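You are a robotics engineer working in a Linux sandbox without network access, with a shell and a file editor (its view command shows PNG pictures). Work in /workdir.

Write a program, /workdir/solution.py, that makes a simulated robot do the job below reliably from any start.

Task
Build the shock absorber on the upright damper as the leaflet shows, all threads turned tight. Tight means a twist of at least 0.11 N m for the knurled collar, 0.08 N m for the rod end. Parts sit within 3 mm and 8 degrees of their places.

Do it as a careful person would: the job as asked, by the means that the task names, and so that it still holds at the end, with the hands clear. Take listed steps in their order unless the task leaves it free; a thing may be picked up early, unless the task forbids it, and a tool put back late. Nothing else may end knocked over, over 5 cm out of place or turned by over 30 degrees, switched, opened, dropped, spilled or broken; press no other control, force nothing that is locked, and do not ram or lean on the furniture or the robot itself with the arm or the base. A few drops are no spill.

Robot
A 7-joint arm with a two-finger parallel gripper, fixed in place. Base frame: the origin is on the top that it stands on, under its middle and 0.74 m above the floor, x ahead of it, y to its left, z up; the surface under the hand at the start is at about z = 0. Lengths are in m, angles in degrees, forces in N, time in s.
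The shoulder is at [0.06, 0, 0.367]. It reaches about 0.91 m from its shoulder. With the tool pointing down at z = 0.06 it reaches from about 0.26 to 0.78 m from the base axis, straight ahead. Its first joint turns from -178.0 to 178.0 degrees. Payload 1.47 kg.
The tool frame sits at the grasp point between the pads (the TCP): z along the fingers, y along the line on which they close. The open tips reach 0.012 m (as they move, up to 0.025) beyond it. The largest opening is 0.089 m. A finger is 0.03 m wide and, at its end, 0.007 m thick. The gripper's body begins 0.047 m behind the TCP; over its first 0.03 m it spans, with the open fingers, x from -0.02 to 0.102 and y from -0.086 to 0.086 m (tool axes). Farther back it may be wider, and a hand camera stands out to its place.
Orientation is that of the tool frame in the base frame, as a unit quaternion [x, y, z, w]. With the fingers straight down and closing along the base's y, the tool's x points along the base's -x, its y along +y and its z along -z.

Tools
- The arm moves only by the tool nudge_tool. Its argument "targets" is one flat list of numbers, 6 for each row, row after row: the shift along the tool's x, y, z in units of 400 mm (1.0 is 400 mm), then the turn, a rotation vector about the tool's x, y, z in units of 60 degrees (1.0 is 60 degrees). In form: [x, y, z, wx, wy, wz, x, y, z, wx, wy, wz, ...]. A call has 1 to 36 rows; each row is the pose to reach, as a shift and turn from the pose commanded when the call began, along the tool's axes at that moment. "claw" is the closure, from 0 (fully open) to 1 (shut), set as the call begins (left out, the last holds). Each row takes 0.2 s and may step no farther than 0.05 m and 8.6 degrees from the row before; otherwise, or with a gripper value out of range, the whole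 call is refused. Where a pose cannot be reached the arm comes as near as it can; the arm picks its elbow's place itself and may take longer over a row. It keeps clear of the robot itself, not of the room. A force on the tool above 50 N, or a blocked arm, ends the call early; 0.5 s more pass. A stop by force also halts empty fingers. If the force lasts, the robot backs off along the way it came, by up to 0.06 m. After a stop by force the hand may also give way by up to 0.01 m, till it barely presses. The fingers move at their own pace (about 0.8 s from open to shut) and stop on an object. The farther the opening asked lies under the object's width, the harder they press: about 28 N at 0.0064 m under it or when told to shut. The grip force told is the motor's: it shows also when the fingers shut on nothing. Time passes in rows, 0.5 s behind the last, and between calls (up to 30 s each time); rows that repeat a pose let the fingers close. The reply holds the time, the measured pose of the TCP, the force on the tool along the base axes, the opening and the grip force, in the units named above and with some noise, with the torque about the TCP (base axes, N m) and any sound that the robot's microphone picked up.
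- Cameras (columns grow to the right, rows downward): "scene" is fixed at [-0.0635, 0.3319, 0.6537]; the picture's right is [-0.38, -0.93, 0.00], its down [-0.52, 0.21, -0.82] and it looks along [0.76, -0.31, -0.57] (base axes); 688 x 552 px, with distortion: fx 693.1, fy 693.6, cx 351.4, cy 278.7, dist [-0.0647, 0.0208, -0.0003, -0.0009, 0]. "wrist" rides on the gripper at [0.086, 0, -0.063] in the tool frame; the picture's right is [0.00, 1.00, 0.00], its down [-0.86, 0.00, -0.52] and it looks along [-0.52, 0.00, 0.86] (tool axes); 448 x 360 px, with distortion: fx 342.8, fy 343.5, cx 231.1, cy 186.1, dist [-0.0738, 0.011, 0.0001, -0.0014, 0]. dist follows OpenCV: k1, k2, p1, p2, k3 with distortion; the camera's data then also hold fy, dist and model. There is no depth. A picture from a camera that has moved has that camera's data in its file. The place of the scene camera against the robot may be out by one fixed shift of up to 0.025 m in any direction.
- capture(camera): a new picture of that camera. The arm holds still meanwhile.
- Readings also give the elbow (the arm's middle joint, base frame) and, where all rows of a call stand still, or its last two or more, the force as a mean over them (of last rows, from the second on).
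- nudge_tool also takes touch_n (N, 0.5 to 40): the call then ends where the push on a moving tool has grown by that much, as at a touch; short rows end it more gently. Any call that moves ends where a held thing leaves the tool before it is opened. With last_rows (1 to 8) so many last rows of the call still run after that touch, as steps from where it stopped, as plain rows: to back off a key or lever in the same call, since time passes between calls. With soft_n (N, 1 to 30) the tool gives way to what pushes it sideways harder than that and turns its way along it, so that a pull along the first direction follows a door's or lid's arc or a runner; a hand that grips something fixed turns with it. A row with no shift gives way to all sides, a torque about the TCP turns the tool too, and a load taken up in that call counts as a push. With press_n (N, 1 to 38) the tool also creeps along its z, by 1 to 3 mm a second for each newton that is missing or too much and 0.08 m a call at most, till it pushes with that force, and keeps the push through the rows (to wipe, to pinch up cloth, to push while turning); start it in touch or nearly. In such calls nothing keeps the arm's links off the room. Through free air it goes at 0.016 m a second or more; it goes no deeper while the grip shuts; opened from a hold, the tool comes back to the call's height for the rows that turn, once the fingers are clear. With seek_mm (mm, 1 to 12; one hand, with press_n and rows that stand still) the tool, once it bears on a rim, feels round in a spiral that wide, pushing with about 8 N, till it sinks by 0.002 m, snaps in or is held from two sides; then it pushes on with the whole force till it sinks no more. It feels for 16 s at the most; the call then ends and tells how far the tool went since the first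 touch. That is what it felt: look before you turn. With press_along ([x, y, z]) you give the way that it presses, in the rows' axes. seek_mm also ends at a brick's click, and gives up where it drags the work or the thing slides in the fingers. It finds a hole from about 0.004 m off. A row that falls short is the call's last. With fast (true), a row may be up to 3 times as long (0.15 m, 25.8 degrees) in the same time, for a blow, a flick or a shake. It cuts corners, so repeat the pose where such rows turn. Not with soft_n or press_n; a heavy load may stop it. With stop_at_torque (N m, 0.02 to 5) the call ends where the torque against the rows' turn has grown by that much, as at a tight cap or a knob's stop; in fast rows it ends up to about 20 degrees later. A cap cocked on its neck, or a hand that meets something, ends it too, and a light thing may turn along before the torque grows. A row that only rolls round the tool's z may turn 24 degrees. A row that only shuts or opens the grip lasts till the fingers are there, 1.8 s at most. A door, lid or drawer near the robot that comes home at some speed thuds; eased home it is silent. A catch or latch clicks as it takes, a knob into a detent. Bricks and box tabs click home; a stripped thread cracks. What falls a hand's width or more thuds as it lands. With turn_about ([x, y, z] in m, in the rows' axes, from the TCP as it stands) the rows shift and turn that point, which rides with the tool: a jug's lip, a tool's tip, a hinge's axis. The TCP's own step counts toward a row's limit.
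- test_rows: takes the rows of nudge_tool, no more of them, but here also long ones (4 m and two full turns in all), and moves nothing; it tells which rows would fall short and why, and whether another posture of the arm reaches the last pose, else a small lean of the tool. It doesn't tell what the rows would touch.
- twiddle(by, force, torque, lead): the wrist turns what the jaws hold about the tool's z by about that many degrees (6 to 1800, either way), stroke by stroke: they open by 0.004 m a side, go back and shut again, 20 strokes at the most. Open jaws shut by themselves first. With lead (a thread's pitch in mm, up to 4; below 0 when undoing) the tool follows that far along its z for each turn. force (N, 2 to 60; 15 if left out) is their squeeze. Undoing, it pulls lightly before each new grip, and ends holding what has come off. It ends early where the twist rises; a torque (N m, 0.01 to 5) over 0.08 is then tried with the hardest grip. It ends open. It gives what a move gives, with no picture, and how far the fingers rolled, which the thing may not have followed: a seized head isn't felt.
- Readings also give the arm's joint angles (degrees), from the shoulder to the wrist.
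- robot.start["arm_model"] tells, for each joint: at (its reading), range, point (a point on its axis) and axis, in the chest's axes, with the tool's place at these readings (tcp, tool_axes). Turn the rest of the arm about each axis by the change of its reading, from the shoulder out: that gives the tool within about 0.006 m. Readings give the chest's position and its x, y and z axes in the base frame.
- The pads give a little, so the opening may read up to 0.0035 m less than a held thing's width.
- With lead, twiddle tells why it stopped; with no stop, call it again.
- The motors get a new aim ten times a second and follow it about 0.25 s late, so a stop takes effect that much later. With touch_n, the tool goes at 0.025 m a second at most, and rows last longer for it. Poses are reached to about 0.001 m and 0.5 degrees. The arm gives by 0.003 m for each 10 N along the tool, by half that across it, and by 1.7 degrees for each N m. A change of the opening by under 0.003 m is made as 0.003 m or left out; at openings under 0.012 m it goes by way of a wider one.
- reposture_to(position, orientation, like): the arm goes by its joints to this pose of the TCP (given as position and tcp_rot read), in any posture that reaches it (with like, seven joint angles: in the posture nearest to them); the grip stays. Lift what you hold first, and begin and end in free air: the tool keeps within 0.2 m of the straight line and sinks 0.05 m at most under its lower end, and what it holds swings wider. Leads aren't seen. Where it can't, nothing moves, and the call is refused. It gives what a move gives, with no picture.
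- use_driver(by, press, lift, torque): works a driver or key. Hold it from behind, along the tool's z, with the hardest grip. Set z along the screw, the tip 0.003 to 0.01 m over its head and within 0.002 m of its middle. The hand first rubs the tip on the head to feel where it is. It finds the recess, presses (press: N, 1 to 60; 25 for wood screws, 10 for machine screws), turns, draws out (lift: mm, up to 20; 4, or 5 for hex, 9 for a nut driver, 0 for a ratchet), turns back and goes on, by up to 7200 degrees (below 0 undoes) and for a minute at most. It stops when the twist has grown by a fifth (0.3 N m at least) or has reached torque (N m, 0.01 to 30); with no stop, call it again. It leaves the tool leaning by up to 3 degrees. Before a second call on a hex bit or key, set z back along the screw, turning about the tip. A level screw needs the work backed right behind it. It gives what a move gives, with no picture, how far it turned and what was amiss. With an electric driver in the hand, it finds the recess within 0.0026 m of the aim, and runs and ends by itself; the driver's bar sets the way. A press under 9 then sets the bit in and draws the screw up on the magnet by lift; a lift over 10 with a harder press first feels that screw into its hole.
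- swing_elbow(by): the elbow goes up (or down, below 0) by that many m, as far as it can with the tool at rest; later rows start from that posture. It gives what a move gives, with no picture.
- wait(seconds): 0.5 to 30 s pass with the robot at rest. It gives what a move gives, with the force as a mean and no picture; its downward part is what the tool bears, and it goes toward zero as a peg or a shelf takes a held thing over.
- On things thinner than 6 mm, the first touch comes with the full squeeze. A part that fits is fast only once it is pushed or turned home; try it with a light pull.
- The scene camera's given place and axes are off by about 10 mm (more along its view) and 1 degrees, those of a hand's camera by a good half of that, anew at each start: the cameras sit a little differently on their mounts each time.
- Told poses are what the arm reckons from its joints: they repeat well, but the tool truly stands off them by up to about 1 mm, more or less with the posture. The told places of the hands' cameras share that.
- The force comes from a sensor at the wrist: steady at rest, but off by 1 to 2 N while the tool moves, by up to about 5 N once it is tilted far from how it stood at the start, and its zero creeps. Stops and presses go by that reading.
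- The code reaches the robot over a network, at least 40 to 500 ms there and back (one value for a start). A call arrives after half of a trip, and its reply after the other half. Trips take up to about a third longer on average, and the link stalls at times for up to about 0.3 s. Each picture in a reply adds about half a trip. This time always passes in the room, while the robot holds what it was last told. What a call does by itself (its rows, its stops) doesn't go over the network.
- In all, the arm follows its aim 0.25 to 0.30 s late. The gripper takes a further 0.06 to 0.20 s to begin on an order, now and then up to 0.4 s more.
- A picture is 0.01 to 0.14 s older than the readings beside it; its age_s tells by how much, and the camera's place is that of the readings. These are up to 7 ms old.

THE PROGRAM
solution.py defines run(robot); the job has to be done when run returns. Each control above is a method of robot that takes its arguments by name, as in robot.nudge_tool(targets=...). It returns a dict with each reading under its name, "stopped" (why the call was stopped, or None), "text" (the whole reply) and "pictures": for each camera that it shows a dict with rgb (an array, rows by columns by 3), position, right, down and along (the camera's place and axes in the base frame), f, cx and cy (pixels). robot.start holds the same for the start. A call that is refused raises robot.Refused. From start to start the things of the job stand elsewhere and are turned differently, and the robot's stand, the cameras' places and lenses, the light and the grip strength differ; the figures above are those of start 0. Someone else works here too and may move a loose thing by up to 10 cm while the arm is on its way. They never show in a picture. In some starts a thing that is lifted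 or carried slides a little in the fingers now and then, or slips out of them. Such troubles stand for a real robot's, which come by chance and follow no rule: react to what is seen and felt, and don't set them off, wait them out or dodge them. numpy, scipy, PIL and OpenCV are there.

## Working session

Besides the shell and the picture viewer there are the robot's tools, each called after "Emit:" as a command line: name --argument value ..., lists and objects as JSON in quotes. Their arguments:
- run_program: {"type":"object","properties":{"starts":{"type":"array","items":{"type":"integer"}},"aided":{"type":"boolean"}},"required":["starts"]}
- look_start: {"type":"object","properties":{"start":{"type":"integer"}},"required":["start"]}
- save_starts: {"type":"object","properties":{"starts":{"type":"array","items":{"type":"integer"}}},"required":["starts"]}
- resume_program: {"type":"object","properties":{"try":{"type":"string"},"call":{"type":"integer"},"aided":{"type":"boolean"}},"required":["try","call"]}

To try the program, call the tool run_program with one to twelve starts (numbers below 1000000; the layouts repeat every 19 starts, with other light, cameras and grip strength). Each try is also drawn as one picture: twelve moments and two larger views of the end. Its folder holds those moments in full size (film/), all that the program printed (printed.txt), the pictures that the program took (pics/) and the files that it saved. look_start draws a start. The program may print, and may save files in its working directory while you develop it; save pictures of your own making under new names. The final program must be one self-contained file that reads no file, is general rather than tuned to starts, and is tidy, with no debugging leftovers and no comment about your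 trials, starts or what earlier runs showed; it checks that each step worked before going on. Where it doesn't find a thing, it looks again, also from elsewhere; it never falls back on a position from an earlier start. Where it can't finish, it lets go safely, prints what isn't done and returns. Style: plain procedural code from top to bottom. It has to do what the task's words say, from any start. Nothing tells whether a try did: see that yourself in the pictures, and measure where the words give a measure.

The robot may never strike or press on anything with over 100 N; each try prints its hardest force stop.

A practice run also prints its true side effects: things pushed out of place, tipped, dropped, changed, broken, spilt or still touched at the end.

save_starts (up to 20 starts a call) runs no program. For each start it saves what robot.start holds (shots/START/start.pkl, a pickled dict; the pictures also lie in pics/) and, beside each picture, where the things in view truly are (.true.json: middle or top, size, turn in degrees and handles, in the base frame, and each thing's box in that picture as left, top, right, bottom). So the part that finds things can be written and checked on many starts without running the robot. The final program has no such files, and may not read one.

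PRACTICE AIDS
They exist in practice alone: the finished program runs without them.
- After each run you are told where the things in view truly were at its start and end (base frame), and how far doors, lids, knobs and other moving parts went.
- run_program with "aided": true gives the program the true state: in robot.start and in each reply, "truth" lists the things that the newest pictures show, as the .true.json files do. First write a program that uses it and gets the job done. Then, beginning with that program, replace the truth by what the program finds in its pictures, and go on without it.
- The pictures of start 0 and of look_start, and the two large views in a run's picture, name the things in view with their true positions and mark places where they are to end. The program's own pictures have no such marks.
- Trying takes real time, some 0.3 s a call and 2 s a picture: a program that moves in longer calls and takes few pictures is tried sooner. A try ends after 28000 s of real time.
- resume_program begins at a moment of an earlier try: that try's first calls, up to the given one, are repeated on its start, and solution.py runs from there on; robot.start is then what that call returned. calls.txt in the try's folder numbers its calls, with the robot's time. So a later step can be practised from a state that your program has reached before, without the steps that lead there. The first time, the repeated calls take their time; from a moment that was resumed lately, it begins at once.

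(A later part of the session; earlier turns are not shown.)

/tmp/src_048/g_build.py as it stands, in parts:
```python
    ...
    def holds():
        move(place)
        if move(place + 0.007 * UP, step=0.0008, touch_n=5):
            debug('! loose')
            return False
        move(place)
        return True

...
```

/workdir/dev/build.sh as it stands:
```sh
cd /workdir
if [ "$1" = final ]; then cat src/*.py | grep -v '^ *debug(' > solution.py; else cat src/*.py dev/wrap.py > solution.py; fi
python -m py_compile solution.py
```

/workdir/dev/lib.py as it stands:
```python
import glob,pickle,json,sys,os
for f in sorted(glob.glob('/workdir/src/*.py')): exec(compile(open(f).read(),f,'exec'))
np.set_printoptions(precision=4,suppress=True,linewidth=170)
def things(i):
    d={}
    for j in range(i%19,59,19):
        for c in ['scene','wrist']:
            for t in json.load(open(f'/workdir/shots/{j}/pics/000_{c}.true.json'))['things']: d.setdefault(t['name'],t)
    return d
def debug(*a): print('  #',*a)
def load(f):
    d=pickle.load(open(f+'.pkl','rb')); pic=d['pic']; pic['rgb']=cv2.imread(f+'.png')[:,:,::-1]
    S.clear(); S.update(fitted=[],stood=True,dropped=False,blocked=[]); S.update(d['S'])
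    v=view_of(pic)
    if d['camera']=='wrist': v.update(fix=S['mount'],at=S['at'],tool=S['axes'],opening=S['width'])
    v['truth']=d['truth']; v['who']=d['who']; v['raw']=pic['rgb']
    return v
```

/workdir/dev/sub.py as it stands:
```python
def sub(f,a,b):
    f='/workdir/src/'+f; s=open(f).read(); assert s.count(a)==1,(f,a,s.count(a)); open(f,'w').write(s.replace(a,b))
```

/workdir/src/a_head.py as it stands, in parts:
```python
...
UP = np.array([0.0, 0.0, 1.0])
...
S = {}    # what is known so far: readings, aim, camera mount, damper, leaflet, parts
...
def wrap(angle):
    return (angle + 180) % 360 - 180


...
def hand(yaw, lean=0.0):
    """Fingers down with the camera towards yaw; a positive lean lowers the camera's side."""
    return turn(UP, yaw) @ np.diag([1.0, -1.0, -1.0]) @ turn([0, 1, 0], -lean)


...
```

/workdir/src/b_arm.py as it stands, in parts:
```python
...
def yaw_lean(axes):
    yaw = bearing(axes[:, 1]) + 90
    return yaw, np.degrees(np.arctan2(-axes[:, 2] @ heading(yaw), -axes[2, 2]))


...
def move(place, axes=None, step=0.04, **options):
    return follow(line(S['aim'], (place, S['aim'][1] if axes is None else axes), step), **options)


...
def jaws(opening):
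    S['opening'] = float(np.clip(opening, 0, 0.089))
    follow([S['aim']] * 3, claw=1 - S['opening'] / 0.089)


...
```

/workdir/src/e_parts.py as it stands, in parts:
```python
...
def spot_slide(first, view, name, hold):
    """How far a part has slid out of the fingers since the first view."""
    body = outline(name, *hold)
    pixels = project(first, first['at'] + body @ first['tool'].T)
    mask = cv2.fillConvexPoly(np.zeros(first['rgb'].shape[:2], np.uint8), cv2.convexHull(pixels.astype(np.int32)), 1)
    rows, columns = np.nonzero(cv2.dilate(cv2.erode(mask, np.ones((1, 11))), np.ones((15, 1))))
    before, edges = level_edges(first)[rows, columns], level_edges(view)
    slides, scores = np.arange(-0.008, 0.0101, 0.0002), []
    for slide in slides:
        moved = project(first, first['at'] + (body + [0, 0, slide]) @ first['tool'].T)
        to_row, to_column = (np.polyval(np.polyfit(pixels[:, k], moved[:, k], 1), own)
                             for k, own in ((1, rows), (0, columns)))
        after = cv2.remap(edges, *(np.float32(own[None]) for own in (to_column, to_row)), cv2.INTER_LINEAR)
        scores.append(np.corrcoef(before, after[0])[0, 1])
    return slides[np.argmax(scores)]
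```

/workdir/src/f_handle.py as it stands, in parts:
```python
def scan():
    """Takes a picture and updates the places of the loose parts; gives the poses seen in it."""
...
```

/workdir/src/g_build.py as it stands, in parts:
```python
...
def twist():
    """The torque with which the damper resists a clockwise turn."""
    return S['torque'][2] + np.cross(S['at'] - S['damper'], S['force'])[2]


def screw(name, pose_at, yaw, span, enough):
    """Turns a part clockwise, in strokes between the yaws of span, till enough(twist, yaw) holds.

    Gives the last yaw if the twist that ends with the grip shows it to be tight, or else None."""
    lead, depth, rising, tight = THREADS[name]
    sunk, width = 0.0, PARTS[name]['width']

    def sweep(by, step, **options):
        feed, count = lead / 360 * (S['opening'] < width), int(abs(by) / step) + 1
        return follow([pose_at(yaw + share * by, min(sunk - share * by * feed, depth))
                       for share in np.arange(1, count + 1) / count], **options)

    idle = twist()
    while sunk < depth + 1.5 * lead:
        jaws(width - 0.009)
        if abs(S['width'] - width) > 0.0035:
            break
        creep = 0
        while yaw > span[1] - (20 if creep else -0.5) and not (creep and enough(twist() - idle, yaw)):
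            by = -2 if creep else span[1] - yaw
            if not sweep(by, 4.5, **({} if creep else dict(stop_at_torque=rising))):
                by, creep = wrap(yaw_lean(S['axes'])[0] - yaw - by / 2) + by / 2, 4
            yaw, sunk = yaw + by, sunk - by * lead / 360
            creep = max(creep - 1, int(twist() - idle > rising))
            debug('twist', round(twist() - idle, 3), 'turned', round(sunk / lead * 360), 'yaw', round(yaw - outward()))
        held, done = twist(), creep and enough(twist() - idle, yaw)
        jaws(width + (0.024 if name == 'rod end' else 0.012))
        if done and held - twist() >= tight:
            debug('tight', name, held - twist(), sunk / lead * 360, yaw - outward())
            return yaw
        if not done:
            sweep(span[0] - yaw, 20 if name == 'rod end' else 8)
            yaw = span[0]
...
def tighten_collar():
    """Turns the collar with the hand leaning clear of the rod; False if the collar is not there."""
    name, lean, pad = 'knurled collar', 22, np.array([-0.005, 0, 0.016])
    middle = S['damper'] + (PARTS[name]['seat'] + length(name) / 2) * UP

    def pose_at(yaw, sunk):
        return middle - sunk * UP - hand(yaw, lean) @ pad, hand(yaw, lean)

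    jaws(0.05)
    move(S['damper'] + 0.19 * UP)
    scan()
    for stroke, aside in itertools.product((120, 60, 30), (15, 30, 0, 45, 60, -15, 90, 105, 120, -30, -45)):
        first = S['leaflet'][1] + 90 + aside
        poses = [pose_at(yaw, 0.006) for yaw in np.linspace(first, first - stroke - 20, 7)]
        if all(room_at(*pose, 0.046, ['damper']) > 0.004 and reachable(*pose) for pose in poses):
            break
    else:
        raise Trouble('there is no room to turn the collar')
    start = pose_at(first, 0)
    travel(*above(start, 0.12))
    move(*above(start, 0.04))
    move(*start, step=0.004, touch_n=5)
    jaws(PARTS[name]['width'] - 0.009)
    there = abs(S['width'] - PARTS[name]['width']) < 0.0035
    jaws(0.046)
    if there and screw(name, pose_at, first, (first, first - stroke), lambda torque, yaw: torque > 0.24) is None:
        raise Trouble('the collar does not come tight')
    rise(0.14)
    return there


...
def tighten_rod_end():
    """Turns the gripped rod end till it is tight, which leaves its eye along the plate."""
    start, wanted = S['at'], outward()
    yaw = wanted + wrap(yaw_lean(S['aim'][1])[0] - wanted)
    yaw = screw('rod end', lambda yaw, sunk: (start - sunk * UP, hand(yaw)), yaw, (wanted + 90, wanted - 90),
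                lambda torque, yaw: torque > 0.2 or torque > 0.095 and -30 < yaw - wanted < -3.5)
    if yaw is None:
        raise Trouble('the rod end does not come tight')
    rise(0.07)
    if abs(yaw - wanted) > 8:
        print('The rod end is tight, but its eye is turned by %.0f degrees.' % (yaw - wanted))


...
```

Emit:
run_program --starts '[1037,1038,1039,1040,1041,1042,1043,1044,1045,1046,1047,1048]' --aided true

```text
start 1037: the program ran to its end; ended at 862 s after 360 calls; force stops 0; side effects: none; picture: runs/058_start1037/film.png
truly, at the start (base frame, m): short spring middle [0.602, 0.241, 0.011], turned 72.0 degrees; spring divider middle [0.275, 0.173, 0.005], turned 122.0 degrees; bump stop middle [0.548, 0.157, 0.007], turned 111.0 degrees; long spring middle [0.599, 0.164, 0.024], turned -169.0 degrees; spring cup middle [0.703, 0.194, 0.006], turned 130.0 degrees; knurled collar middle [0.468, 0.21, 0.005], turned -72.0 degrees; rod end middle [0.681, 0.07, 0.006], turned -109.0 degrees
truly, at the end (base frame, m): short spring middle [0.465, 0.08, 0.052], turned 42.0 degrees; spring divider middle [0.465, 0.08, 0.065], turned 73.0 degrees; bump stop middle [0.465, 0.08, 0.088], turned 93.0 degrees; long spring middle [0.466, 0.08, 0.09], turned 173.0 degrees; spring cup middle [0.465, 0.08, 0.116], turned 100.0 degrees; knurled collar middle [0.465, 0.08, 0.037], turned -103.0 degrees; rod end middle [0.465, 0.08, 0.138], turned -1.0 degrees; leaflet middle [0.4, -0.121, 0.133], turned -180.0 degrees
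The shock absorber is built.

start 1038: the program ran to its end; ended at 764 s after 375 calls; force stops 0; side effects: none; picture: runs/058_start1038/film.png
truly, at the start (base frame, m): short spring middle [-0.004, -0.36, 0.011], turned -154.0 degrees; spring divider middle [0.128, -0.369, 0.005], turned -87.0 degrees; bump stop middle [0.101, -0.473, 0.007], turned 108.0 degrees; long spring middle [0.168, -0.449, 0.024], turned -106.0 degrees; spring cup middle [0.023, -0.659, 0.006], turned -130.0 degrees; knurled collar middle [0.036, -0.56, 0.005], turned -129.0 degrees; rod end middle [-0.005, -0.212, 0.006], turned -82.0 degrees
truly, at the end (base frame, m): short spring middle [0.03, -0.465, 0.052], turned -139.0 degrees; spring divider middle [0.03, -0.465, 0.065], turned -96.0 degrees; bump stop middle [0.03, -0.465, 0.088], turned 54.0 degrees; long spring middle [0.03, -0.465, 0.09], turned -118.0 degrees; spring cup middle [0.03, -0.465, 0.116], turned -135.0 degrees; knurled collar middle [0.03, -0.465, 0.037], turned -132.0 degrees; rod end middle [0.03, -0.465, 0.138], turned -89.0 degrees; leaflet middle [-0.174, -0.445, 0.133], turned 90.0 degrees
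The shock absorber is built.

start 1039: the program ran to its end; ended at 707 s after 338 calls; force stops 0; side effects: none; picture: runs/058_start1039/film.png
truly, at the start (base frame, m): short spring middle [0.509, 0.407, 0.011], turned 145.0 degrees; spring divider middle [0.316, 0.334, 0.005], turned 127.0 degrees; bump stop middle [0.418, 0.385, 0.007], turned -103.0 degrees; long spring middle [0.224, 0.336, 0.024], turned 6.0 degrees; spring cup middle [0.481, 0.455, 0.006], turned -133.0 degrees; knurled collar middle [0.277, 0.261, 0.005], turned -116.0 degrees; rod end middle [0.345, 0.421, 0.006], turned -107.0 degrees
truly, at the end (base frame, m): short spring middle [0.379, 0.28, 0.052], turned 152.0 degrees; spring divider middle [0.378, 0.28, 0.065], turned 169.0 degrees; bump stop middle [0.378, 0.28, 0.088], turned -106.0 degrees; long spring middle [0.378, 0.279, 0.09], turned -12.0 degrees; spring cup middle [0.378, 0.279, 0.116], turned -146.0 degrees; knurled collar middle [0.378, 0.279, 0.037], turned -129.0 degrees; rod end middle [0.378, 0.279, 0.138], turned 46.0 degrees; leaflet middle [0.508, 0.121, 0.133], turned -135.0 degrees
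The shock absorber is built.

start 1040: the program ran to its end; ended at 907 s after 378 calls; force stops 0; side effects: none; picture: runs/058_start1040/film.png
truly, at the start (base frame, m): short spring middle [0.364, -0.353, 0.011], turned 107.0 degrees; spring divider middle [0.214, -0.226, 0.005], turned -49.0 degrees; bump stop middle [0.294, -0.168, 0.007], turned -19.0 degrees; long spring middle [0.376, -0.241, 0.024], turned 147.0 degrees; spring cup middle [0.298, -0.329, 0.006], turned 96.0 degrees; knurled collar middle [0.337, -0.117, 0.005], turned 22.0 degrees; rod end middle [0.479, -0.254, 0.006], turned -147.0 degrees; leaflet middle [0.176, -0.41, 0.133], turned 134.0 degrees
truly, at the end (base frame, m): short spring middle [0.314, -0.272, 0.052], turned 116.0 degrees; spring divider middle [0.314, -0.272, 0.065], turned -36.0 degrees; bump stop middle [0.315, -0.272, 0.088], turned -14.0 degrees; long spring middle [0.314, -0.272, 0.09], turned 114.0 degrees; spring cup middle [0.315, -0.272, 0.116], turned 87.0 degrees; knurled collar middle [0.315, -0.272, 0.037], turned 1.0 degrees; rod end middle [0.315, -0.272, 0.138], turned 135.0 degrees; leaflet middle [0.176, -0.41, 0.133], turned 134.0 degrees
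The shock absorber is built.

start 1041: the program ran to its end; ended at 927 s after 519 calls; force stops 0; side effects: none; picture: runs/058_start1041/film.png
truly, at the start (base frame, m): short spring middle [0.612, -0.468, 0.011], turned 16.0 degrees; spring divider middle [0.356, -0.254, 0.005], turned 118.0 degrees; bump stop middle [0.391, -0.181, 0.007], turned -51.0 degrees; long spring middle [0.382, -0.445, 0.024], turned -30.0 degrees; spring cup middle [0.467, -0.256, 0.006], turned -143.0 degrees; knurled collar middle [0.239, -0.247, 0.005], turned 54.0 degrees; rod end middle [0.163, -0.196, 0.006], turned -58.0 degrees; leaflet middle [0.156, -0.473, 0.133], turned 135.0 degrees
truly, at the end (base frame, m): short spring middle [0.315, -0.343, 0.052], turned 9.0 degrees; spring divider middle [0.314, -0.343, 0.065], turned 124.0 degrees; bump stop middle [0.314, -0.343, 0.088], turned -67.0 degrees; long spring middle [0.314, -0.343, 0.09], turned -25.0 degrees; spring cup middle [0.315, -0.343, 0.116], turned -155.0 degrees; knurled collar middle [0.315, -0.343, 0.037], turned 85.0 degrees; rod end middle [0.315, -0.343, 0.138], turned -45.0 degrees; leaflet middle [0.156, -0.473, 0.133], turned 135.0 degrees
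The shock absorber is built.

start 1042: the program ran to its end; ended at 738 s after 353 calls; force stops 0; side effects: none; picture: runs/058_start1042/film.png
truly, at the start (base frame, m): short spring middle [0.549, 0.007, 0.011], turned 93.0 degrees; spring divider middle [0.44, 0.07, 0.005], turned 37.0 degrees; bump stop middle [0.608, 0.016, 0.007], turned 126.0 degrees; long spring middle [0.392, 0.016, 0.024], turned -169.0 degrees; spring cup middle [0.616, 0.067, 0.006], turned 57.0 degrees; knurled collar middle [0.31, 0.067, 0.005], turned 4.0 degrees; rod end middle [0.429, 0.161, 0.006], turned 176.0 degrees; leaflet middle [0.366, -0.179, 0.133], turned 180.0 degrees
truly, at the end (base frame, m): short spring middle [0.465, -0.02, 0.052], turned 94.0 degrees; spring divider middle [0.465, -0.02, 0.065], turned -15.0 degrees; bump stop middle [0.465, -0.02, 0.088], turned 70.0 degrees; long spring middle [0.465, -0.02, 0.09], turned 178.0 degrees; spring cup middle [0.465, -0.02, 0.116], turned 49.0 degrees; knurled collar middle [0.465, -0.02, 0.037], turned -19.0 degrees; rod end middle [0.465, -0.02, 0.138], turned -180.0 degrees; leaflet middle [0.366, -0.179, 0.133], turned 180.0 degrees
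The shock absorber is built.

start 1043: the program ran to its end; ended at 835 s after 382 calls; force stops 0; side effects: none; picture: runs/058_start1043/film.png
truly, at the start (base frame, m): short spring middle [0.431, 0.414, 0.011], turned 75.0 degrees; spring divider middle [0.356, 0.241, 0.005], turned -135.0 degrees; bump stop middle [0.599, 0.316, 0.007], turned -125.0 degrees; long spring middle [0.349, 0.415, 0.024], turned -153.0 degrees; spring cup middle [0.503, 0.487, 0.006], turned 42.0 degrees; knurled collar middle [0.272, 0.226, 0.005], turned -53.0 degrees; rod end middle [0.563, 0.423, 0.006], turned 130.0 degrees; leaflet middle [0.429, 0.107, 0.133], turned -130.0 degrees
truly, at the end (base frame, m): short spring middle [0.414, 0.314, 0.052], turned 70.0 degrees; spring divider middle [0.413, 0.314, 0.065], turned -99.0 degrees; bump stop middle [0.414, 0.315, 0.088], turned -157.0 degrees; long spring middle [0.413, 0.315, 0.09], turned -173.0 degrees; spring cup middle [0.414, 0.315, 0.116], turned 40.0 degrees; knurled collar middle [0.414, 0.315, 0.037], turned -52.0 degrees; rod end middle [0.414, 0.315, 0.138], turned 46.0 degrees; leaflet middle [0.429, 0.107, 0.133], turned -130.0 degrees
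The shock absorber is built.

start 1044: the program ran to its end; ended at 930 s after 399 calls; force stops 0; side effects: none; picture: runs/058_start1044/film.png
truly, at the start (base frame, m): short spring middle [0.189, -0.268, 0.011], turned -166.0 degrees; spring divider middle [0.245, -0.434, 0.005], turned 100.0 degrees; bump stop middle [0.421, -0.277, 0.007], turned -30.0 degrees; long spring middle [0.24, -0.234, 0.024], turned 94.0 degrees; spring cup middle [0.311, -0.25, 0.006], turned -28.0 degrees; knurled collar middle [0.33, -0.43, 0.005], turned -72.0 degrees; rod end middle [0.33, -0.195, 0.006], turned -50.0 degrees
truly, at the end (base frame, m): short spring middle [0.244, -0.343, 0.052], turned -110.0 degrees; spring divider middle [0.244, -0.343, 0.065], turned -5.0 degrees; bump stop middle [0.244, -0.343, 0.088], turned -37.0 degrees; long spring middle [0.244, -0.343, 0.09], turned 93.0 degrees; spring cup middle [0.244, -0.343, 0.116], turned -123.0 degrees; knurled collar middle [0.244, -0.343, 0.037], turned -61.0 degrees; rod end middle [0.244, -0.343, 0.138], turned -45.0 degrees; leaflet middle [0.086, -0.473, 0.133], turned 135.0 degrees
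The shock absorber is built.

start 1045: the program ran to its end; ended at 802 s after 444 calls; force stops 0; side effects: none; picture: runs/058_start1045/film.png
truly, at the start (base frame, m): short spring middle [0.599, -0.086, 0.011], turned 87.0 degrees; spring divider middle [0.511, 0.08, 0.005], turned -142.0 degrees; bump stop middle [0.387, 0.057, 0.007], turned 68.0 degrees; long spring middle [0.672, 0.147, 0.024], turned 160.0 degrees; spring cup middle [0.676, 0.072, 0.006], turned 105.0 degrees; knurled collar middle [0.582, 0.12, 0.005], turned -11.0 degrees; rod end middle [0.456, 0.036, 0.006], turned -103.0 degrees
truly, at the end (base frame, m): short spring middle [0.566, -0.02, 0.052], turned 8.0 degrees; spring divider middle [0.565, -0.02, 0.065], turned -153.0 degrees; bump stop middle [0.565, -0.02, 0.088], turned 58.0 degrees; long spring middle [0.566, -0.02, 0.09], turned 147.0 degrees; spring cup middle [0.565, -0.02, 0.116], turned 98.0 degrees; knurled collar middle [0.565, -0.02, 0.037], turned -22.0 degrees; rod end middle [0.565, -0.02, 0.138], turned 0.0 degrees; leaflet middle [0.531, -0.219, 0.133], turned -180.0 degrees
The shock absorber is built.

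start 1046: the program ran to its end; ended at 852 s after 413 calls; force stops 0; side effects: none; picture: runs/058_start1046/film.png
truly, at the start (base frame, m): short spring middle [0.351, 0.485, 0.011], turned 167.0 degrees; spring divider middle [0.335, 0.292, 0.005], turned -108.0 degrees; bump stop middle [0.418, 0.459, 0.007], turned -56.0 degrees; long spring middle [0.323, 0.416, 0.024], turned 158.0 degrees; spring cup middle [0.289, 0.508, 0.006], turned -48.0 degrees; knurled collar middle [0.528, 0.557, 0.005], turned -14.0 degrees; rod end middle [0.475, 0.483, 0.006], turned 24.0 degrees; leaflet middle [0.542, 0.232, 0.133], turned -135.0 degrees
truly, at the end (base frame, m): short spring middle [0.414, 0.386, 0.052], turned 147.0 degrees; spring divider middle [0.414, 0.386, 0.065], turned -81.0 degrees; bump stop middle [0.414, 0.386, 0.088], turned -106.0 degrees; long spring middle [0.414, 0.386, 0.09], turned 154.0 degrees; spring cup middle [0.414, 0.386, 0.116], turned -66.0 degrees; knurled collar middle [0.414, 0.385, 0.037], turned -34.0 degrees; rod end middle [0.414, 0.385, 0.138], turned 45.0 degrees; leaflet middle [0.542, 0.232, 0.133], turned -135.0 degrees
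The shock absorber is built.

start 1047: the program ran to its end; ended at 751 s after 365 calls; force stops 0; side effects: none; picture: runs/058_start1047/film.png
truly, at the start (base frame, m): short spring middle [0.571, 0.017, 0.011], turned 80.0 degrees; spring divider middle [0.493, 0.07, 0.005], turned 119.0 degrees; bump stop middle [0.232, 0.126, 0.007], turned -116.0 degrees; long spring middle [0.309, 0.093, 0.024], turned -126.0 degrees; spring cup middle [0.736, 0.02, 0.006], turned -125.0 degrees; knurled collar middle [0.297, -0.068, 0.005], turned 161.0 degrees; rod end middle [0.468, -0.083, 0.006], turned 129.0 degrees; leaflet middle [0.395, -0.224, 0.133], turned -180.0 degrees
truly, at the end (base frame, m): short spring middle [0.415, -0.02, 0.052], turned 74.0 degrees; spring divider middle [0.415, -0.02, 0.065], turned 109.0 degrees; bump stop middle [0.415, -0.02, 0.088], turned -155.0 degrees; long spring middle [0.415, -0.02, 0.09], turned -147.0 degrees; spring cup middle [0.415, -0.02, 0.116], turned -128.0 degrees; knurled collar middle [0.415, -0.02, 0.037], turned -178.0 degrees; rod end middle [0.415, -0.02, 0.138], turned 0.0 degrees; leaflet middle [0.395, -0.224, 0.133], turned -180.0 degrees
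The shock absorber is built.

start 1048: the program ran to its end; ended at 792 s after 398 calls; force stops 0; side effects: none; picture: runs/058_start1048/film.png
truly, at the start (base frame, m): short spring middle [0.413, 0.375, 0.011], turned 116.0 degrees; spring divider middle [0.302, 0.055, 0.005], turned -100.0 degrees; bump stop middle [0.571, 0.379, 0.007], turned -56.0 degrees; long spring middle [0.481, 0.306, 0.024], turned 85.0 degrees; spring cup middle [0.326, 0.265, 0.006], turned 80.0 degrees; knurled collar middle [0.384, 0.162, 0.005], turned -24.0 degrees; rod end middle [0.296, 0.196, 0.006], turned -121.0 degrees; leaflet middle [0.544, 0.086, 0.133], turned -135.0 degrees
truly, at the end (base frame, m): short spring middle [0.414, 0.244, 0.052], turned 118.0 degrees; spring divider middle [0.414, 0.244, 0.065], turned -67.0 degrees; bump stop middle [0.414, 0.244, 0.088], turned -47.0 degrees; long spring middle [0.414, 0.244, 0.09], turned 94.0 degrees; spring cup middle [0.414, 0.244, 0.116], turned 81.0 degrees; knurled collar middle [0.414, 0.244, 0.037], turned -9.0 degrees; rod end middle [0.414, 0.244, 0.138], turned 46.0 degrees; leaflet middle [0.544, 0.086, 0.133], turned -135.0 degrees
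The shock absorber is built.
```

```bash
cd /workdir; python dev/sum.py runs/058_* | grep -v "^    knr" | sed -E 's/ \| (shg|spr|bup|log|spp) -?0\.[0-9]//g; s/\| ! across[^|]*//' | cut -c1-420; for d in runs/058_start1041 runs/057_start1026 runs/057_start1034; do grep "# twist\|# tight kn" $d/log.txt | awk '/tight kn/{print; exit} {printf "%s@%s ", $3, $5}' | tail -c 500; done
```

```text
== 058_start1037 c360 t862 The shock absorber is built.
    C 0.387 1455.639 -30.139 | R 0.349 2145.956 -2.924
== 058_start1038 c375 t764 The shock absorber is built.
    C 0.388 1454.035 -30.535 | R 0.400 2146.425 -3.485
== 058_start1039 c338 t707 The shock absorber is built.
    C 0.301 1445.565 -11.865 | R 0.510 2146.488 -3.674
== 058_start1040 c378 t906 The shock absorber is built.
    C 0.335 1455.676 -30.176 | R 0.309 2145.032 -2.201
== 058_start1041 c519 t927 The shock absorber is built.
    C 0.399 1452.073 22.426 | SLIDE@022 [ 0.  -1.5 -0.9] tilt 0 | SLIDE@034 [ 0.6 -1.2 -0.7] tilt 0 | SLIDE@046 [-2.3  1.7  0.1] tilt 1 | R 0.319 2145.419 -2.350
== 058_start1042 c353 t738 The shock absorber is built.
    C 0.332 1432.693 -8.193 | R 0.430 2146.449 -3.347
== 058_start1043 c382 t835 The shock absorber is built.
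    C 0.340 1453.705 -24.205 | SLIDE@045 [-1.3 -0.5  0.9] tilt 0 | R 0.339 2145.708 -2.687
== 058_start1044 c399 t930 The shock absorber is built.
    SLIDE@016 [ 0.4 -0.8 -2. ] tilt 0 | ! slide knurled collar -3.0 | C 0.338 1472.606 85.829 | SLIDE@029 [-1.5 -0.5  1.9] tilt 1 | ! slide long spring 1.2 | SLIDE@042 [ 0.9 -0.5  2.3] tilt 1 | ! slide rod end 2.2 | R 0.320 2145.557 -2.469
== 058_start1045 c444 t802 The shock absorber is built.
    C 0.220 1474.146 6.153 | R 0.430 2146.449 -3.245
== 058_start1046 c413 t852 The shock absorber is built.
    C 0.308 1431.972 -7.472 | SLIDE@037 [ 1.1 -0.2 -0.3] tilt 3 | R 0.318 2146.228 -3.105
== 058_start1047 c365 t750 The shock absorber is built.
    C 0.221 1439.004 -13.504 | R 0.399 2146.313 -3.239
== 058_start1048 c398 t792 The shock absorber is built.
    C 0.210 1433.087 47.412 | R 0.210 2144.892 -1.936
@1098 0.008@1164 0.052@1166 0.033@1168 0.028@1170 0.141@1218 0.16@1220 0.122@1222 0.144@1224 0.119@1226 0.131@1228 0.105@1230 0.046@1311 0.076@1313 0.077@1315 0.098@1317 0.108@1350 0.156@1352 0.123@1354 0.159@1356 0.128@1358 0.117@1360 0.119@1362 0.113@1364 0.133@1366 0.144@1368 0.11@1370 -0.148@1422 0.135@1424 0.14@1426 0.127@1428 0.133@1430 0.15@1432 0.169@1434 0.119@1436 0.095@1438 0.012@1448 0.222@1450 0.446@1452   # tight knurled collar 0.3996515325503866 1452.07332173784 22.42667826215856
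0.035@120 0.052@240 0.062@360 0.068@480 0.04@600 0.012@720 0.057@840 0.061@960 0.075@1080 0.057@1200 0.063@1320 0.102@1440 -0.118@1445 0.157@1447 0.166@1449 0.177@1451 0.193@1453 0.203@1455 0.258@1457   # tight knurled collar 0.22170477264204178 1457.3144165636365 87.6855834363638
0.033@120 0.067@240 0.034@360 0.059@480 0.036@600 0.064@720 0.051@840 0.045@960 0.07@1080 0.065@1200 -0.003@1320 -0.1@1430 0.212@1432 0.169@1434 0.222@1436 0.189@1438 0.281@1440   # tight knurled collar 0.2406642622655577 1440.4467362461023 -14.946736246102091
```

```bash
cd /workdir; cat > /tmp/e.py <<'E'
exec(open('dev/sub.py').read())
sub('g_build.py','till enough(twist, yaw) holds.','till enough(twists, yaw) holds.')
sub('g_build.py',"""        creep = 0
        while yaw > span[1] - (20 if creep else -0.5) and not (creep and enough(twist() - idle, yaw)):
""","""        creep, twists = 0, []    # once the twist rises, it goes on in small steps
        while yaw > span[1] - (20 if creep else -0.5) and not (creep and enough(twists, yaw)):
""")
sub('g_build.py',"""            creep = max(creep - 1, int(twist() - idle > rising))
""","""            twists.append(twist() - idle)
            creep = max(creep - 1, int(twists[-1] > rising))
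""")
sub('g_build.py',"creep and enough(twist() - idle, yaw)\n","creep and enough(twists, yaw)\n")
sub('g_build.py',"""    jaws(0.05)
    move(S['damper'] + 0.19 * UP)
    scan()
""",'''    def enough(twists, _):    # it is at its stop, or the pads slip on it
        return twists[-1] > 0.3 or sum(torque > 0.22 for torque in twists[-8:]) >= 5

    jaws(0.05)
    move(S['damper'] + 0.19 * UP)
    scan()
''')
sub('g_build.py',"(first, first - stroke), lambda torque, yaw: torque > 0.24) is None","(first, first - stroke), enough) is None")
sub('g_build.py',"""    yaw = wanted + wrap(yaw_lean(S['aim'][1])[0] - wanted)
    yaw = screw('rod end', lambda yaw, sunk: (start - sunk * UP, hand(yaw)), yaw, (wanted + 90, wanted - 90),
                lambda torque, yaw: torque > 0.2 or torque > 0.095 and -30 < yaw - wanted < -3.5)
""",'''
    def pose_at(yaw, sunk):
        return start - sunk * UP, hand(yaw)

    def enough(twists, yaw):    # it is at its stop, or tight and about to turn past its place
        return twists[-1] > 0.2 or twists[-1] > 0.095 and -30 < yaw - wanted < -3.5

    first = wanted + wrap(yaw_lean(S['aim'][1])[0] - wanted)
    yaw = screw('rod end', pose_at, first, (wanted + 90, wanted - 90), enough)
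''')
E
python /tmp/e.py; sh dev/build.sh
```

```text
(no output)
```

Emit:
run_program --starts '[1048,1045,1049,1050,1051,1052,1053,1054,1055,1056,1057,1058]' --aided true

```text
start 1048: the program ran to its end; ended at 823 s after 433 calls; force stops 0; side effects: none; picture: runs/059_start1048/film.png
truly, at the start (base frame, m): short spring middle [0.413, 0.375, 0.011], turned 116.0 degrees; spring divider middle [0.302, 0.055, 0.005], turned -100.0 degrees; bump stop middle [0.571, 0.379, 0.007], turned -56.0 degrees; long spring middle [0.481, 0.306, 0.024], turned 85.0 degrees; spring cup middle [0.326, 0.265, 0.006], turned 80.0 degrees; knurled collar middle [0.384, 0.162, 0.005], turned -24.0 degrees; rod end middle [0.296, 0.196, 0.006], turned -121.0 degrees; leaflet middle [0.544, 0.086, 0.133], turned -135.0 degrees
truly, at the end (base frame, m): short spring middle [0.413, 0.244, 0.052], turned 143.0 degrees; spring divider middle [0.413, 0.244, 0.065], turned -67.0 degrees; bump stop middle [0.414, 0.244, 0.088], turned -47.0 degrees; long spring middle [0.413, 0.244, 0.09], turned 92.0 degrees; spring cup middle [0.413, 0.244, 0.116], turned 80.0 degrees; knurled collar middle [0.414, 0.244, 0.037], turned -16.0 degrees; rod end middle [0.414, 0.244, 0.138], turned 46.0 degrees; leaflet middle [0.544, 0.086, 0.133], turned -135.0 degrees
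The shock absorber is built.

start 1045: the program ran to its end; ended at 836 s after 476 calls; force stops 0; side effects: none; picture: runs/059_start1045/film.png
truly, at the start (base frame, m): short spring middle [0.599, -0.086, 0.011], turned 87.0 degrees; spring divider middle [0.511, 0.08, 0.005], turned -142.0 degrees; bump stop middle [0.387, 0.057, 0.007], turned 68.0 degrees; long spring middle [0.672, 0.147, 0.024], turned 160.0 degrees; spring cup middle [0.676, 0.072, 0.006], turned 105.0 degrees; knurled collar middle [0.582, 0.12, 0.005], turned -11.0 degrees; rod end middle [0.456, 0.036, 0.006], turned -103.0 degrees
truly, at the end (base frame, m): short spring middle [0.566, -0.02, 0.052], turned 8.0 degrees; spring divider middle [0.565, -0.02, 0.065], turned -154.0 degrees; bump stop middle [0.565, -0.02, 0.088], turned 58.0 degrees; long spring middle [0.565, -0.02, 0.09], turned 146.0 degrees; spring cup middle [0.565, -0.02, 0.116], turned 97.0 degrees; knurled collar middle [0.565, -0.02, 0.037], turned -21.0 degrees; rod end middle [0.565, -0.02, 0.138], turned -1.0 degrees; leaflet middle [0.531, -0.219, 0.133], turned -180.0 degrees
The shock absorber is built.

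start 1049: the program ran to its end; ended at 902 s after 412 calls; force stops 0; side effects: none; picture: runs/059_start1049/film.png
truly, at the start (base frame, m): short spring middle [0.293, -0.343, 0.011], turned -76.0 degrees; spring divider middle [0.137, -0.196, 0.005], turned 22.0 degrees; bump stop middle [0.3, -0.219, 0.007], turned 43.0 degrees; long spring middle [0.35, -0.197, 0.024], turned 136.0 degrees; spring cup middle [0.202, -0.159, 0.006], turned 147.0 degrees; knurled collar middle [0.227, -0.078, 0.005], turned 98.0 degrees; rod end middle [0.432, -0.199, 0.006], turned -32.0 degrees; leaflet middle [0.159, -0.445, 0.133], turned 138.0 degrees
truly, at the end (base frame, m): short spring middle [0.243, -0.273, 0.052], turned -62.0 degrees; spring divider middle [0.243, -0.272, 0.065], turned 47.0 degrees; bump stop middle [0.244, -0.273, 0.088], turned -10.0 degrees; long spring middle [0.243, -0.272, 0.09], turned 124.0 degrees; spring cup middle [0.244, -0.272, 0.116], turned 142.0 degrees; knurled collar middle [0.244, -0.272, 0.037], turned 25.0 degrees; rod end middle [0.244, -0.272, 0.138], turned 135.0 degrees; leaflet middle [0.159, -0.445, 0.133], turned 138.0 degrees
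The shock absorber is built.

start 1050: the program ran to its end; ended at 768 s after 379 calls; force stops 0; side effects: none; picture: runs/059_start1050/film.png
truly, at the start (base frame, m): short spring middle [0.514, -0.245, 0.011], turned 143.0 degrees; spring divider middle [0.279, -0.193, 0.005], turned -124.0 degrees; bump stop middle [0.458, -0.415, 0.007], turned -55.0 degrees; long spring middle [0.451, -0.346, 0.024], turned -39.0 degrees; spring cup middle [0.497, -0.522, 0.006], turned 110.0 degrees; knurled collar middle [0.589, -0.356, 0.005], turned -142.0 degrees; rod end middle [0.464, -0.09, 0.006], turned 122.0 degrees; leaflet middle [0.227, -0.402, 0.133], turned 135.0 degrees
truly, at the end (base frame, m): short spring middle [0.386, -0.272, 0.052], turned 121.0 degrees; spring divider middle [0.385, -0.273, 0.065], turned -107.0 degrees; bump stop middle [0.385, -0.272, 0.088], turned -59.0 degrees; long spring middle [0.385, -0.272, 0.09], turned -42.0 degrees; spring cup middle [0.385, -0.272, 0.116], turned 119.0 degrees; knurled collar middle [0.385, -0.272, 0.037], turned -145.0 degrees; rod end middle [0.385, -0.272, 0.138], turned -45.0 degrees; leaflet middle [0.227, -0.402, 0.133], turned 135.0 degrees
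The shock absorber is built.

start 1051: the program ran to its end; ended at 790 s after 374 calls; force stops 0; side effects: none; picture: runs/059_start1051/film.png
truly, at the start (base frame, m): short spring middle [0.262, 0.502, 0.011], turned -75.0 degrees; spring divider middle [0.159, 0.201, 0.005], turned 81.0 degrees; bump stop middle [0.438, 0.362, 0.007], turned -123.0 degrees; long spring middle [0.328, 0.453, 0.024], turned -171.0 degrees; spring cup middle [0.432, 0.538, 0.006], turned 42.0 degrees; knurled collar middle [0.186, 0.4, 0.005], turned 27.0 degrees; rod end middle [0.252, 0.267, 0.006], turned -104.0 degrees
truly, at the end (base frame, m): short spring middle [0.343, 0.314, 0.052], turned -93.0 degrees; spring divider middle [0.343, 0.314, 0.065], turned 127.0 degrees; bump stop middle [0.343, 0.315, 0.088], turned -117.0 degrees; long spring middle [0.343, 0.314, 0.09], turned 178.0 degrees; spring cup middle [0.343, 0.315, 0.116], turned 33.0 degrees; knurled collar middle [0.343, 0.315, 0.037], turned 3.0 degrees; rod end middle [0.343, 0.315, 0.138], turned 46.0 degrees; leaflet middle [0.499, 0.216, 0.133], turned -137.0 degrees
The shock absorber is built.

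start 1052: the program ran to its end; ended at 836 s after 367 calls; force stops 0; side effects: none; picture: runs/059_start1052/film.png
truly, at the start (base frame, m): short spring middle [0.318, 0.342, 0.011], turned 7.0 degrees; spring divider middle [0.315, 0.428, 0.005], turned 163.0 degrees; bump stop middle [0.427, 0.582, 0.007], turned -169.0 degrees; long spring middle [0.395, 0.55, 0.024], turned -111.0 degrees; spring cup middle [0.475, 0.477, 0.006], turned -2.0 degrees; knurled collar middle [0.385, 0.464, 0.005], turned 47.0 degrees; rod end middle [0.455, 0.533, 0.006], turned 93.0 degrees; leaflet middle [0.494, 0.247, 0.133], turned -140.0 degrees
truly, at the end (base frame, m): short spring middle [0.414, 0.385, 0.052], turned 3.0 degrees; spring divider middle [0.414, 0.385, 0.065], turned 153.0 degrees; bump stop middle [0.414, 0.385, 0.088], turned -152.0 degrees; long spring middle [0.414, 0.385, 0.09], turned -122.0 degrees; spring cup middle [0.414, 0.385, 0.116], turned -27.0 degrees; knurled collar middle [0.414, 0.385, 0.037], turned 33.0 degrees; rod end middle [0.414, 0.385, 0.138], turned 45.0 degrees; leaflet middle [0.494, 0.247, 0.133], turned -140.0 degrees
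The shock absorber is built.

start 1053: the program ran to its end; ended at 734 s after 359 calls; force stops 0; side effects: none; picture: runs/059_start1053/film.png
truly, at the start (base frame, m): short spring middle [0.285, -0.197, 0.011], turned -156.0 degrees; spring divider middle [0.321, -0.112, 0.005], turned 16.0 degrees; bump stop middle [0.557, -0.506, 0.007], turned 86.0 degrees; long spring middle [0.483, -0.398, 0.024], turned 119.0 degrees; spring cup middle [0.447, -0.325, 0.006], turned -12.0 degrees; knurled collar middle [0.533, -0.294, 0.005], turned -53.0 degrees; rod end middle [0.401, -0.164, 0.006], turned 22.0 degrees; leaflet middle [0.172, -0.368, 0.133], turned 137.0 degrees
truly, at the end (base frame, m): short spring middle [0.35, -0.308, 0.052], turned -172.0 degrees; spring divider middle [0.35, -0.308, 0.065], turned -4.0 degrees; bump stop middle [0.35, -0.308, 0.088], turned 88.0 degrees; long spring middle [0.35, -0.308, 0.09], turned 118.0 degrees; spring cup middle [0.35, -0.308, 0.116], turned -17.0 degrees; knurled collar middle [0.35, -0.308, 0.037], turned -62.0 degrees; rod end middle [0.35, -0.308, 0.138], turned -43.0 degrees; leaflet middle [0.172, -0.368, 0.133], turned 137.0 degrees
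The shock absorber is built.

start 1054: the program ran to its end; ended at 925 s after 428 calls; force stops 0; side effects: none; picture: runs/059_start1054/film.png
truly, at the start (base frame, m): short spring middle [0.537, 0.54, 0.011], turned 61.0 degrees; spring divider middle [0.286, 0.506, 0.005], turned -109.0 degrees; bump stop middle [0.355, 0.556, 0.007], turned 131.0 degrees; long spring middle [0.328, 0.292, 0.024], turned -68.0 degrees; spring cup middle [0.25, 0.345, 0.006], turned -74.0 degrees; knurled collar middle [0.513, 0.447, 0.005], turned 156.0 degrees; rod end middle [0.443, 0.502, 0.006], turned 120.0 degrees; leaflet middle [0.544, 0.227, 0.133], turned -135.0 degrees
truly, at the end (base frame, m): short spring middle [0.414, 0.385, 0.052], turned 48.0 degrees; spring divider middle [0.414, 0.386, 0.065], turned -112.0 degrees; bump stop middle [0.414, 0.385, 0.088], turned 112.0 degrees; long spring middle [0.414, 0.386, 0.09], turned -32.0 degrees; spring cup middle [0.414, 0.386, 0.116], turned -91.0 degrees; knurled collar middle [0.414, 0.385, 0.037], turned 67.0 degrees; rod end middle [0.414, 0.385, 0.138], turned 45.0 degrees; leaflet middle [0.544, 0.227, 0.133], turned -135.0 degrees
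The shock absorber is built.

start 1055: the program ran to its end; ended at 807 s after 402 calls; force stops 0; side effects: none; picture: runs/059_start1055/film.png
truly, at the start (base frame, m): short spring middle [0.791, -0.077, 0.011], turned 163.0 degrees; spring divider middle [0.419, 0.042, 0.005], turned -120.0 degrees; bump stop middle [0.402, -0.027, 0.007], turned 149.0 degrees; long spring middle [0.614, 0.03, 0.024], turned -128.0 degrees; spring cup middle [0.693, -0.04, 0.006], turned 44.0 degrees; knurled collar middle [0.483, 0.058, 0.005], turned -22.0 degrees; rod end middle [0.728, 0.082, 0.006], turned 12.0 degrees
truly, at the end (base frame, m): short spring middle [0.515, -0.02, 0.052], turned 164.0 degrees; spring divider middle [0.515, -0.02, 0.065], turned -130.0 degrees; bump stop middle [0.515, -0.02, 0.088], turned 173.0 degrees; long spring middle [0.516, -0.02, 0.09], turned -132.0 degrees; spring cup middle [0.515, -0.02, 0.116], turned 47.0 degrees; knurled collar middle [0.515, -0.02, 0.037], turned -70.0 degrees; rod end middle [0.515, -0.02, 0.138], turned 179.0 degrees; leaflet middle [0.51, -0.219, 0.133], turned 180.0 degrees
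The shock absorber is built.

start 1056: the program ran to its end; ended at 754 s after 350 calls; force stops 0; side effects: none; picture: runs/059_start1056/film.png
truly, at the start (base frame, m): short spring middle [0.602, 0.241, 0.011], turned 72.0 degrees; spring divider middle [0.275, 0.172, 0.005], turned 122.0 degrees; bump stop middle [0.548, 0.157, 0.007], turned 111.0 degrees; long spring middle [0.599, 0.164, 0.024], turned -169.0 degrees; spring cup middle [0.703, 0.194, 0.006], turned 130.0 degrees; knurled collar middle [0.468, 0.21, 0.005], turned -72.0 degrees; rod end middle [0.681, 0.07, 0.006], turned -109.0 degrees; leaflet middle [0.4, -0.121, 0.133], turned -180.0 degrees
truly, at the end (base frame, m): short spring middle [0.465, 0.08, 0.052], turned 44.0 degrees; spring divider middle [0.465, 0.08, 0.065], turned 83.0 degrees; bump stop middle [0.465, 0.08, 0.088], turned 94.0 degrees; long spring middle [0.464, 0.08, 0.09], turned 174.0 degrees; spring cup middle [0.465, 0.08, 0.116], turned 113.0 degrees; knurled collar middle [0.465, 0.08, 0.037], turned -104.0 degrees; rod end middle [0.465, 0.08, 0.138], turned 1.0 degrees; leaflet middle [0.4, -0.121, 0.133], turned -180.0 degrees
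The shock absorber is built.

start 1057: the program ran to its end; ended at 773 s after 401 calls; force stops 0; side effects: none; picture: runs/059_start1057/film.png
truly, at the start (base frame, m): short spring middle [-0.004, -0.36, 0.011], turned -154.0 degrees; spring divider middle [0.128, -0.369, 0.005], turned -87.0 degrees; bump stop middle [0.101, -0.473, 0.007], turned 108.0 degrees; long spring middle [0.168, -0.449, 0.024], turned -106.0 degrees; spring cup middle [0.023, -0.659, 0.006], turned -130.0 degrees; knurled collar middle [0.036, -0.56, 0.005], turned -129.0 degrees; rod end middle [-0.005, -0.212, 0.006], turned -82.0 degrees; leaflet middle [-0.174, -0.445, 0.133], turned 90.0 degrees
truly, at the end (base frame, m): short spring middle [0.03, -0.465, 0.052], turned -141.0 degrees; spring divider middle [0.03, -0.465, 0.065], turned -100.0 degrees; bump stop middle [0.03, -0.465, 0.088], turned 56.0 degrees; long spring middle [0.029, -0.465, 0.09], turned -112.0 degrees; spring cup middle [0.03, -0.465, 0.116], turned -128.0 degrees; knurled collar middle [0.03, -0.465, 0.037], turned -133.0 degrees; rod end middle [0.03, -0.465, 0.138], turned 90.0 degrees; leaflet middle [-0.174, -0.445, 0.133], turned 90.0 degrees
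The shock absorber is built.

start 1058: the program ran to its end; ended at 758 s after 352 calls; force stops 0; side effects: none; picture: runs/059_start1058/film.png
truly, at the start (base frame, m): short spring middle [0.509, 0.407, 0.011], turned 145.0 degrees; spring divider middle [0.316, 0.334, 0.005], turned 127.0 degrees; bump stop middle [0.418, 0.385, 0.007], turned -103.0 degrees; long spring middle [0.224, 0.336, 0.024], turned 6.0 degrees; spring cup middle [0.481, 0.454, 0.006], turned -133.0 degrees; knurled collar middle [0.277, 0.261, 0.005], turned -116.0 degrees; rod end middle [0.345, 0.421, 0.006], turned -107.0 degrees; leaflet middle [0.508, 0.121, 0.133], turned -135.0 degrees
truly, at the end (base frame, m): short spring middle [0.378, 0.279, 0.052], turned 154.0 degrees; spring divider middle [0.378, 0.279, 0.065], turned 171.0 degrees; bump stop middle [0.378, 0.279, 0.088], turned -112.0 degrees; long spring middle [0.378, 0.279, 0.09], turned -13.0 degrees; spring cup middle [0.378, 0.279, 0.116], turned -134.0 degrees; knurled collar middle [0.378, 0.279, 0.037], turned -116.0 degrees; rod end middle [0.378, 0.279, 0.138], turned -135.0 degrees; leaflet middle [0.508, 0.121, 0.133], turned -135.0 degrees
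The shock absorber is built.
```

```bash
cd /workdir; python dev/sum.py runs/059_* | grep -v "^    knr" | sed -E 's/ \| (shg|spr|bup|log|spp) -?0\.[0-9]//g; s/\| ! across[^|]*//' | cut -c1-520; for d in runs/059_start1049 runs/059_start1054 runs/059_start1045; do grep "# twist\|# tight kn" $d/log.txt | awk '/tight kn/{print; exit} {printf "%s@%s ", $3, $5}' | tail -c 420; done
```

```text
== 059_start1045 c476 t836 The shock absorber is built.
    C 0.386 1502.943 84.585 | R 0.449 2145.956 -3.160
== 059_start1048 c433 t823 The shock absorber is built.
    C 0.406 1460.798 41.701 | R 0.199 2144.733 -1.935
== 059_start1049 c412 t902 The shock absorber is built.
    C 0.392 1496.212 51.787 | R 0.380 2146.344 -3.340
== 059_start1050 c379 t768 The shock absorber is built.
    C 0.341 1455.819 -30.819 | SLIDE@033 [ 0.2  0.1 -0.5] tilt 5 | SLIDE@041 [-0.1 -0.2  2.7] tilt 0 | ! slide rod end 3.0 | R 0.331 2145.798 -2.619
== 059_start1051 c374 t790 The shock absorber is built.
    C 0.424 1452.662 -30.662 | SLIDE@020 [ 1.3 -0.3 -0.7] tilt 0 | shg 1.1 | SLIDE@034 [ 0.8 -0.4 -1.5] tilt 1 | spp 1.1 | ! slide rod end 1.2 | R 0.400 2145.999 -3.231
== 059_start1052 c367 t836 The shock absorber is built.
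    C 0.448 1449.172 -29.672 | R 0.360 2145.486 -2.508
== 059_start1053 c359 t734 The shock absorber is built.
    C 0.385 1434.435 -8.935 | R 0.210 2143.878 -1.090
== 059_start1054 c428 t925 The shock absorber is built.
    C 0.406 1471.674 94.247 | ! slipped short spring [413. 385. 181.] | SLIDE@032 [-0.4 -0.4 12.8] tilt 1 | ! slide long spring -4.8 | ! again long spring | R 0.250 2145.486 -2.150
== 059_start1055 c402 t807 The shock absorber is built.
    SLIDE@016 [0.8 1.2 0.7] tilt 0 | C 0.341 1451.582 -26.582 | SLIDE@026 [-0.5  0.3  0.8] tilt 10 | ! slide spring divider 1.8 | R 0.219 2145.463 -2.421
== 059_start1056 c350 t754 The shock absorber is built.
    C 0.372 1456.000 -30.999 | R 0.319 2145.752 -2.466
== 059_start1057 c401 t773 The shock absorber is built.
    C 0.387 1447.625 0.353 | SLIDE@024 [-0.4  0.1  0.8] tilt 9 | ! slide spring divider 1.2 | R 0.250 2144.584 -1.546
== 059_start1058 c352 t758 The shock absorber is built.
    C 0.303 1453.468 -27.968 | R 0.290 2145.282 -2.285
0.015@120 0.01@240 -0.006@360 0.013@480 0.02@600 0.015@720 0.029@840 0.018@960 0.017@1080 0.032@1200 0.006@1320 0.019@1440 -0.122@1482 0.172@1484 0.147@1486 0.214@1488 0.221@1490 0.213@1492 0.232@1494 0.405@1496   # tight knurled collar 0.3928218316327019 1496.2129085119914 51.787091488009
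-0.027@120 -0.032@240 -0.013@360 -0.037@480 -0.022@600 -0.001@720 -0.017@840 -0.014@960 -0.027@1080 -0.025@1200 -0.045@1320 -0.209@1437 0.121@1439 0.15@1441 0.153@1443 0.152@1445 0.153@1447 0.183@1449 0.164@1451 0.246@1453 0.177@1455 0.18@1457 0.179@1459 0.143@1461 -0.127@1468 0.185@1470 0.396@1472   # tight knurled collar 0.40645998227428626 1471.6746597213692 94.2479482211518
197 0.257@1199 0.251@1201 0.242@1203 0.236@1205 0.237@1332 0.234@1334 0.24@1336 0.209@1338 0.24@1340 0.229@1342 0.151@1422 0.202@1424 0.218@1426 0.202@1428 0.202@1430 0.214@1432 0.224@1434 0.244@1436 0.229@1438 0.254@1440 0.228@1442 0.044@1476 0.038@1478 0.026@1480 0.076@1482 -0.151@1493 0.198@1495 0.218@1497 0.202@1499 0.2@1501 0.401@1503   # tight knurled collar 0.38630670794304 1502.943622550556 84.58563977123617
```

```bash
cd /workdir; sed -i 's/np.arange(-0.008, 0.0101, 0.0002)/np.arange(-0.008, 0.0161, 0.0002)/' src/e_parts.py; cat > dev/t33.py <<'E'
exec(open('dev/lib.py').read())
from multiprocessing import Pool
def job(f):
    p=pickle.load(open(f,'rb'))
    if 'check_hold' not in p['who'] or p['S']['held'] not in p['truth']: return None
    d=os.path.dirname(f); k=int(f[-7:-4]); name=p['S']['held']
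    while 'take' not in (q:=pickle.load(open(f'{d}/{k:03d}.pkl','rb')))['who']: k-=1
    if name not in q['truth']: return None
    z=lambda p:(p['S']['axes'].T@(np.array(p['truth'][name]['centre'])-p['S']['at']))[2]
    v=load(f[:-4]); first,hold=S['grasp']
    return f[5:-4],name,round((z(p)-z(q))*1000,1),round(spot_slide(first,v,name,hold)*1000,1)
R=[r for r in Pool(2).map(job,sorted(glob.glob('runs/05[5789]_*/*.pkl')+glob.glob('runs/04[679]_*/*.pkl')),chunksize=50) if r]
print(len(R),[(r[0],r[1],float(r[2]),float(r[3])) for r in R if abs(r[2]-r[3])>1.6 or abs(r[2])>4])
E
python dev/t33.py
```

```text
593 [('046_start42/027', 'spring divider', 0.8, 15.0), ('046_start44/032', 'long spring', 7.1, 6.6), ('049_start1006/024', 'spring divider', 0.2, 15.2), ('049_start1019/024', 'spring divider', 0.6, 13.8), ('049_start34/042', 'rod end', -0.1, 6.6), ('055_start1011/034', 'long spring', 8.6, 9.6), ('057_start1034/024', 'spring divider', -0.1, 13.6), ('059_start1054/032', 'long spring', 12.8, 11.6)]
```

```bash
cd /workdir; sed -i "s/np.arange(-0.008, 0.0161, 0.0002)/np.arange(-0.008, length(name) - PARTS[name]['tips'], 0.0002)/" src/e_parts.py; grep -n "slides, scores" src/e_parts.py; python dev/t33.py; sh dev/build.sh
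```

```text
220:    slides, scores = np.arange(-0.008, length(name) - PARTS[name]['tips'], 0.0002), []
593 [('046_start44/032', 'long spring', 7.1, 6.6), ('049_start34/042', 'rod end', -0.1, 6.6), ('055_start1011/034', 'long spring', 8.6, 9.6), ('059_start1054/032', 'long spring', 12.8, 11.6)]
```

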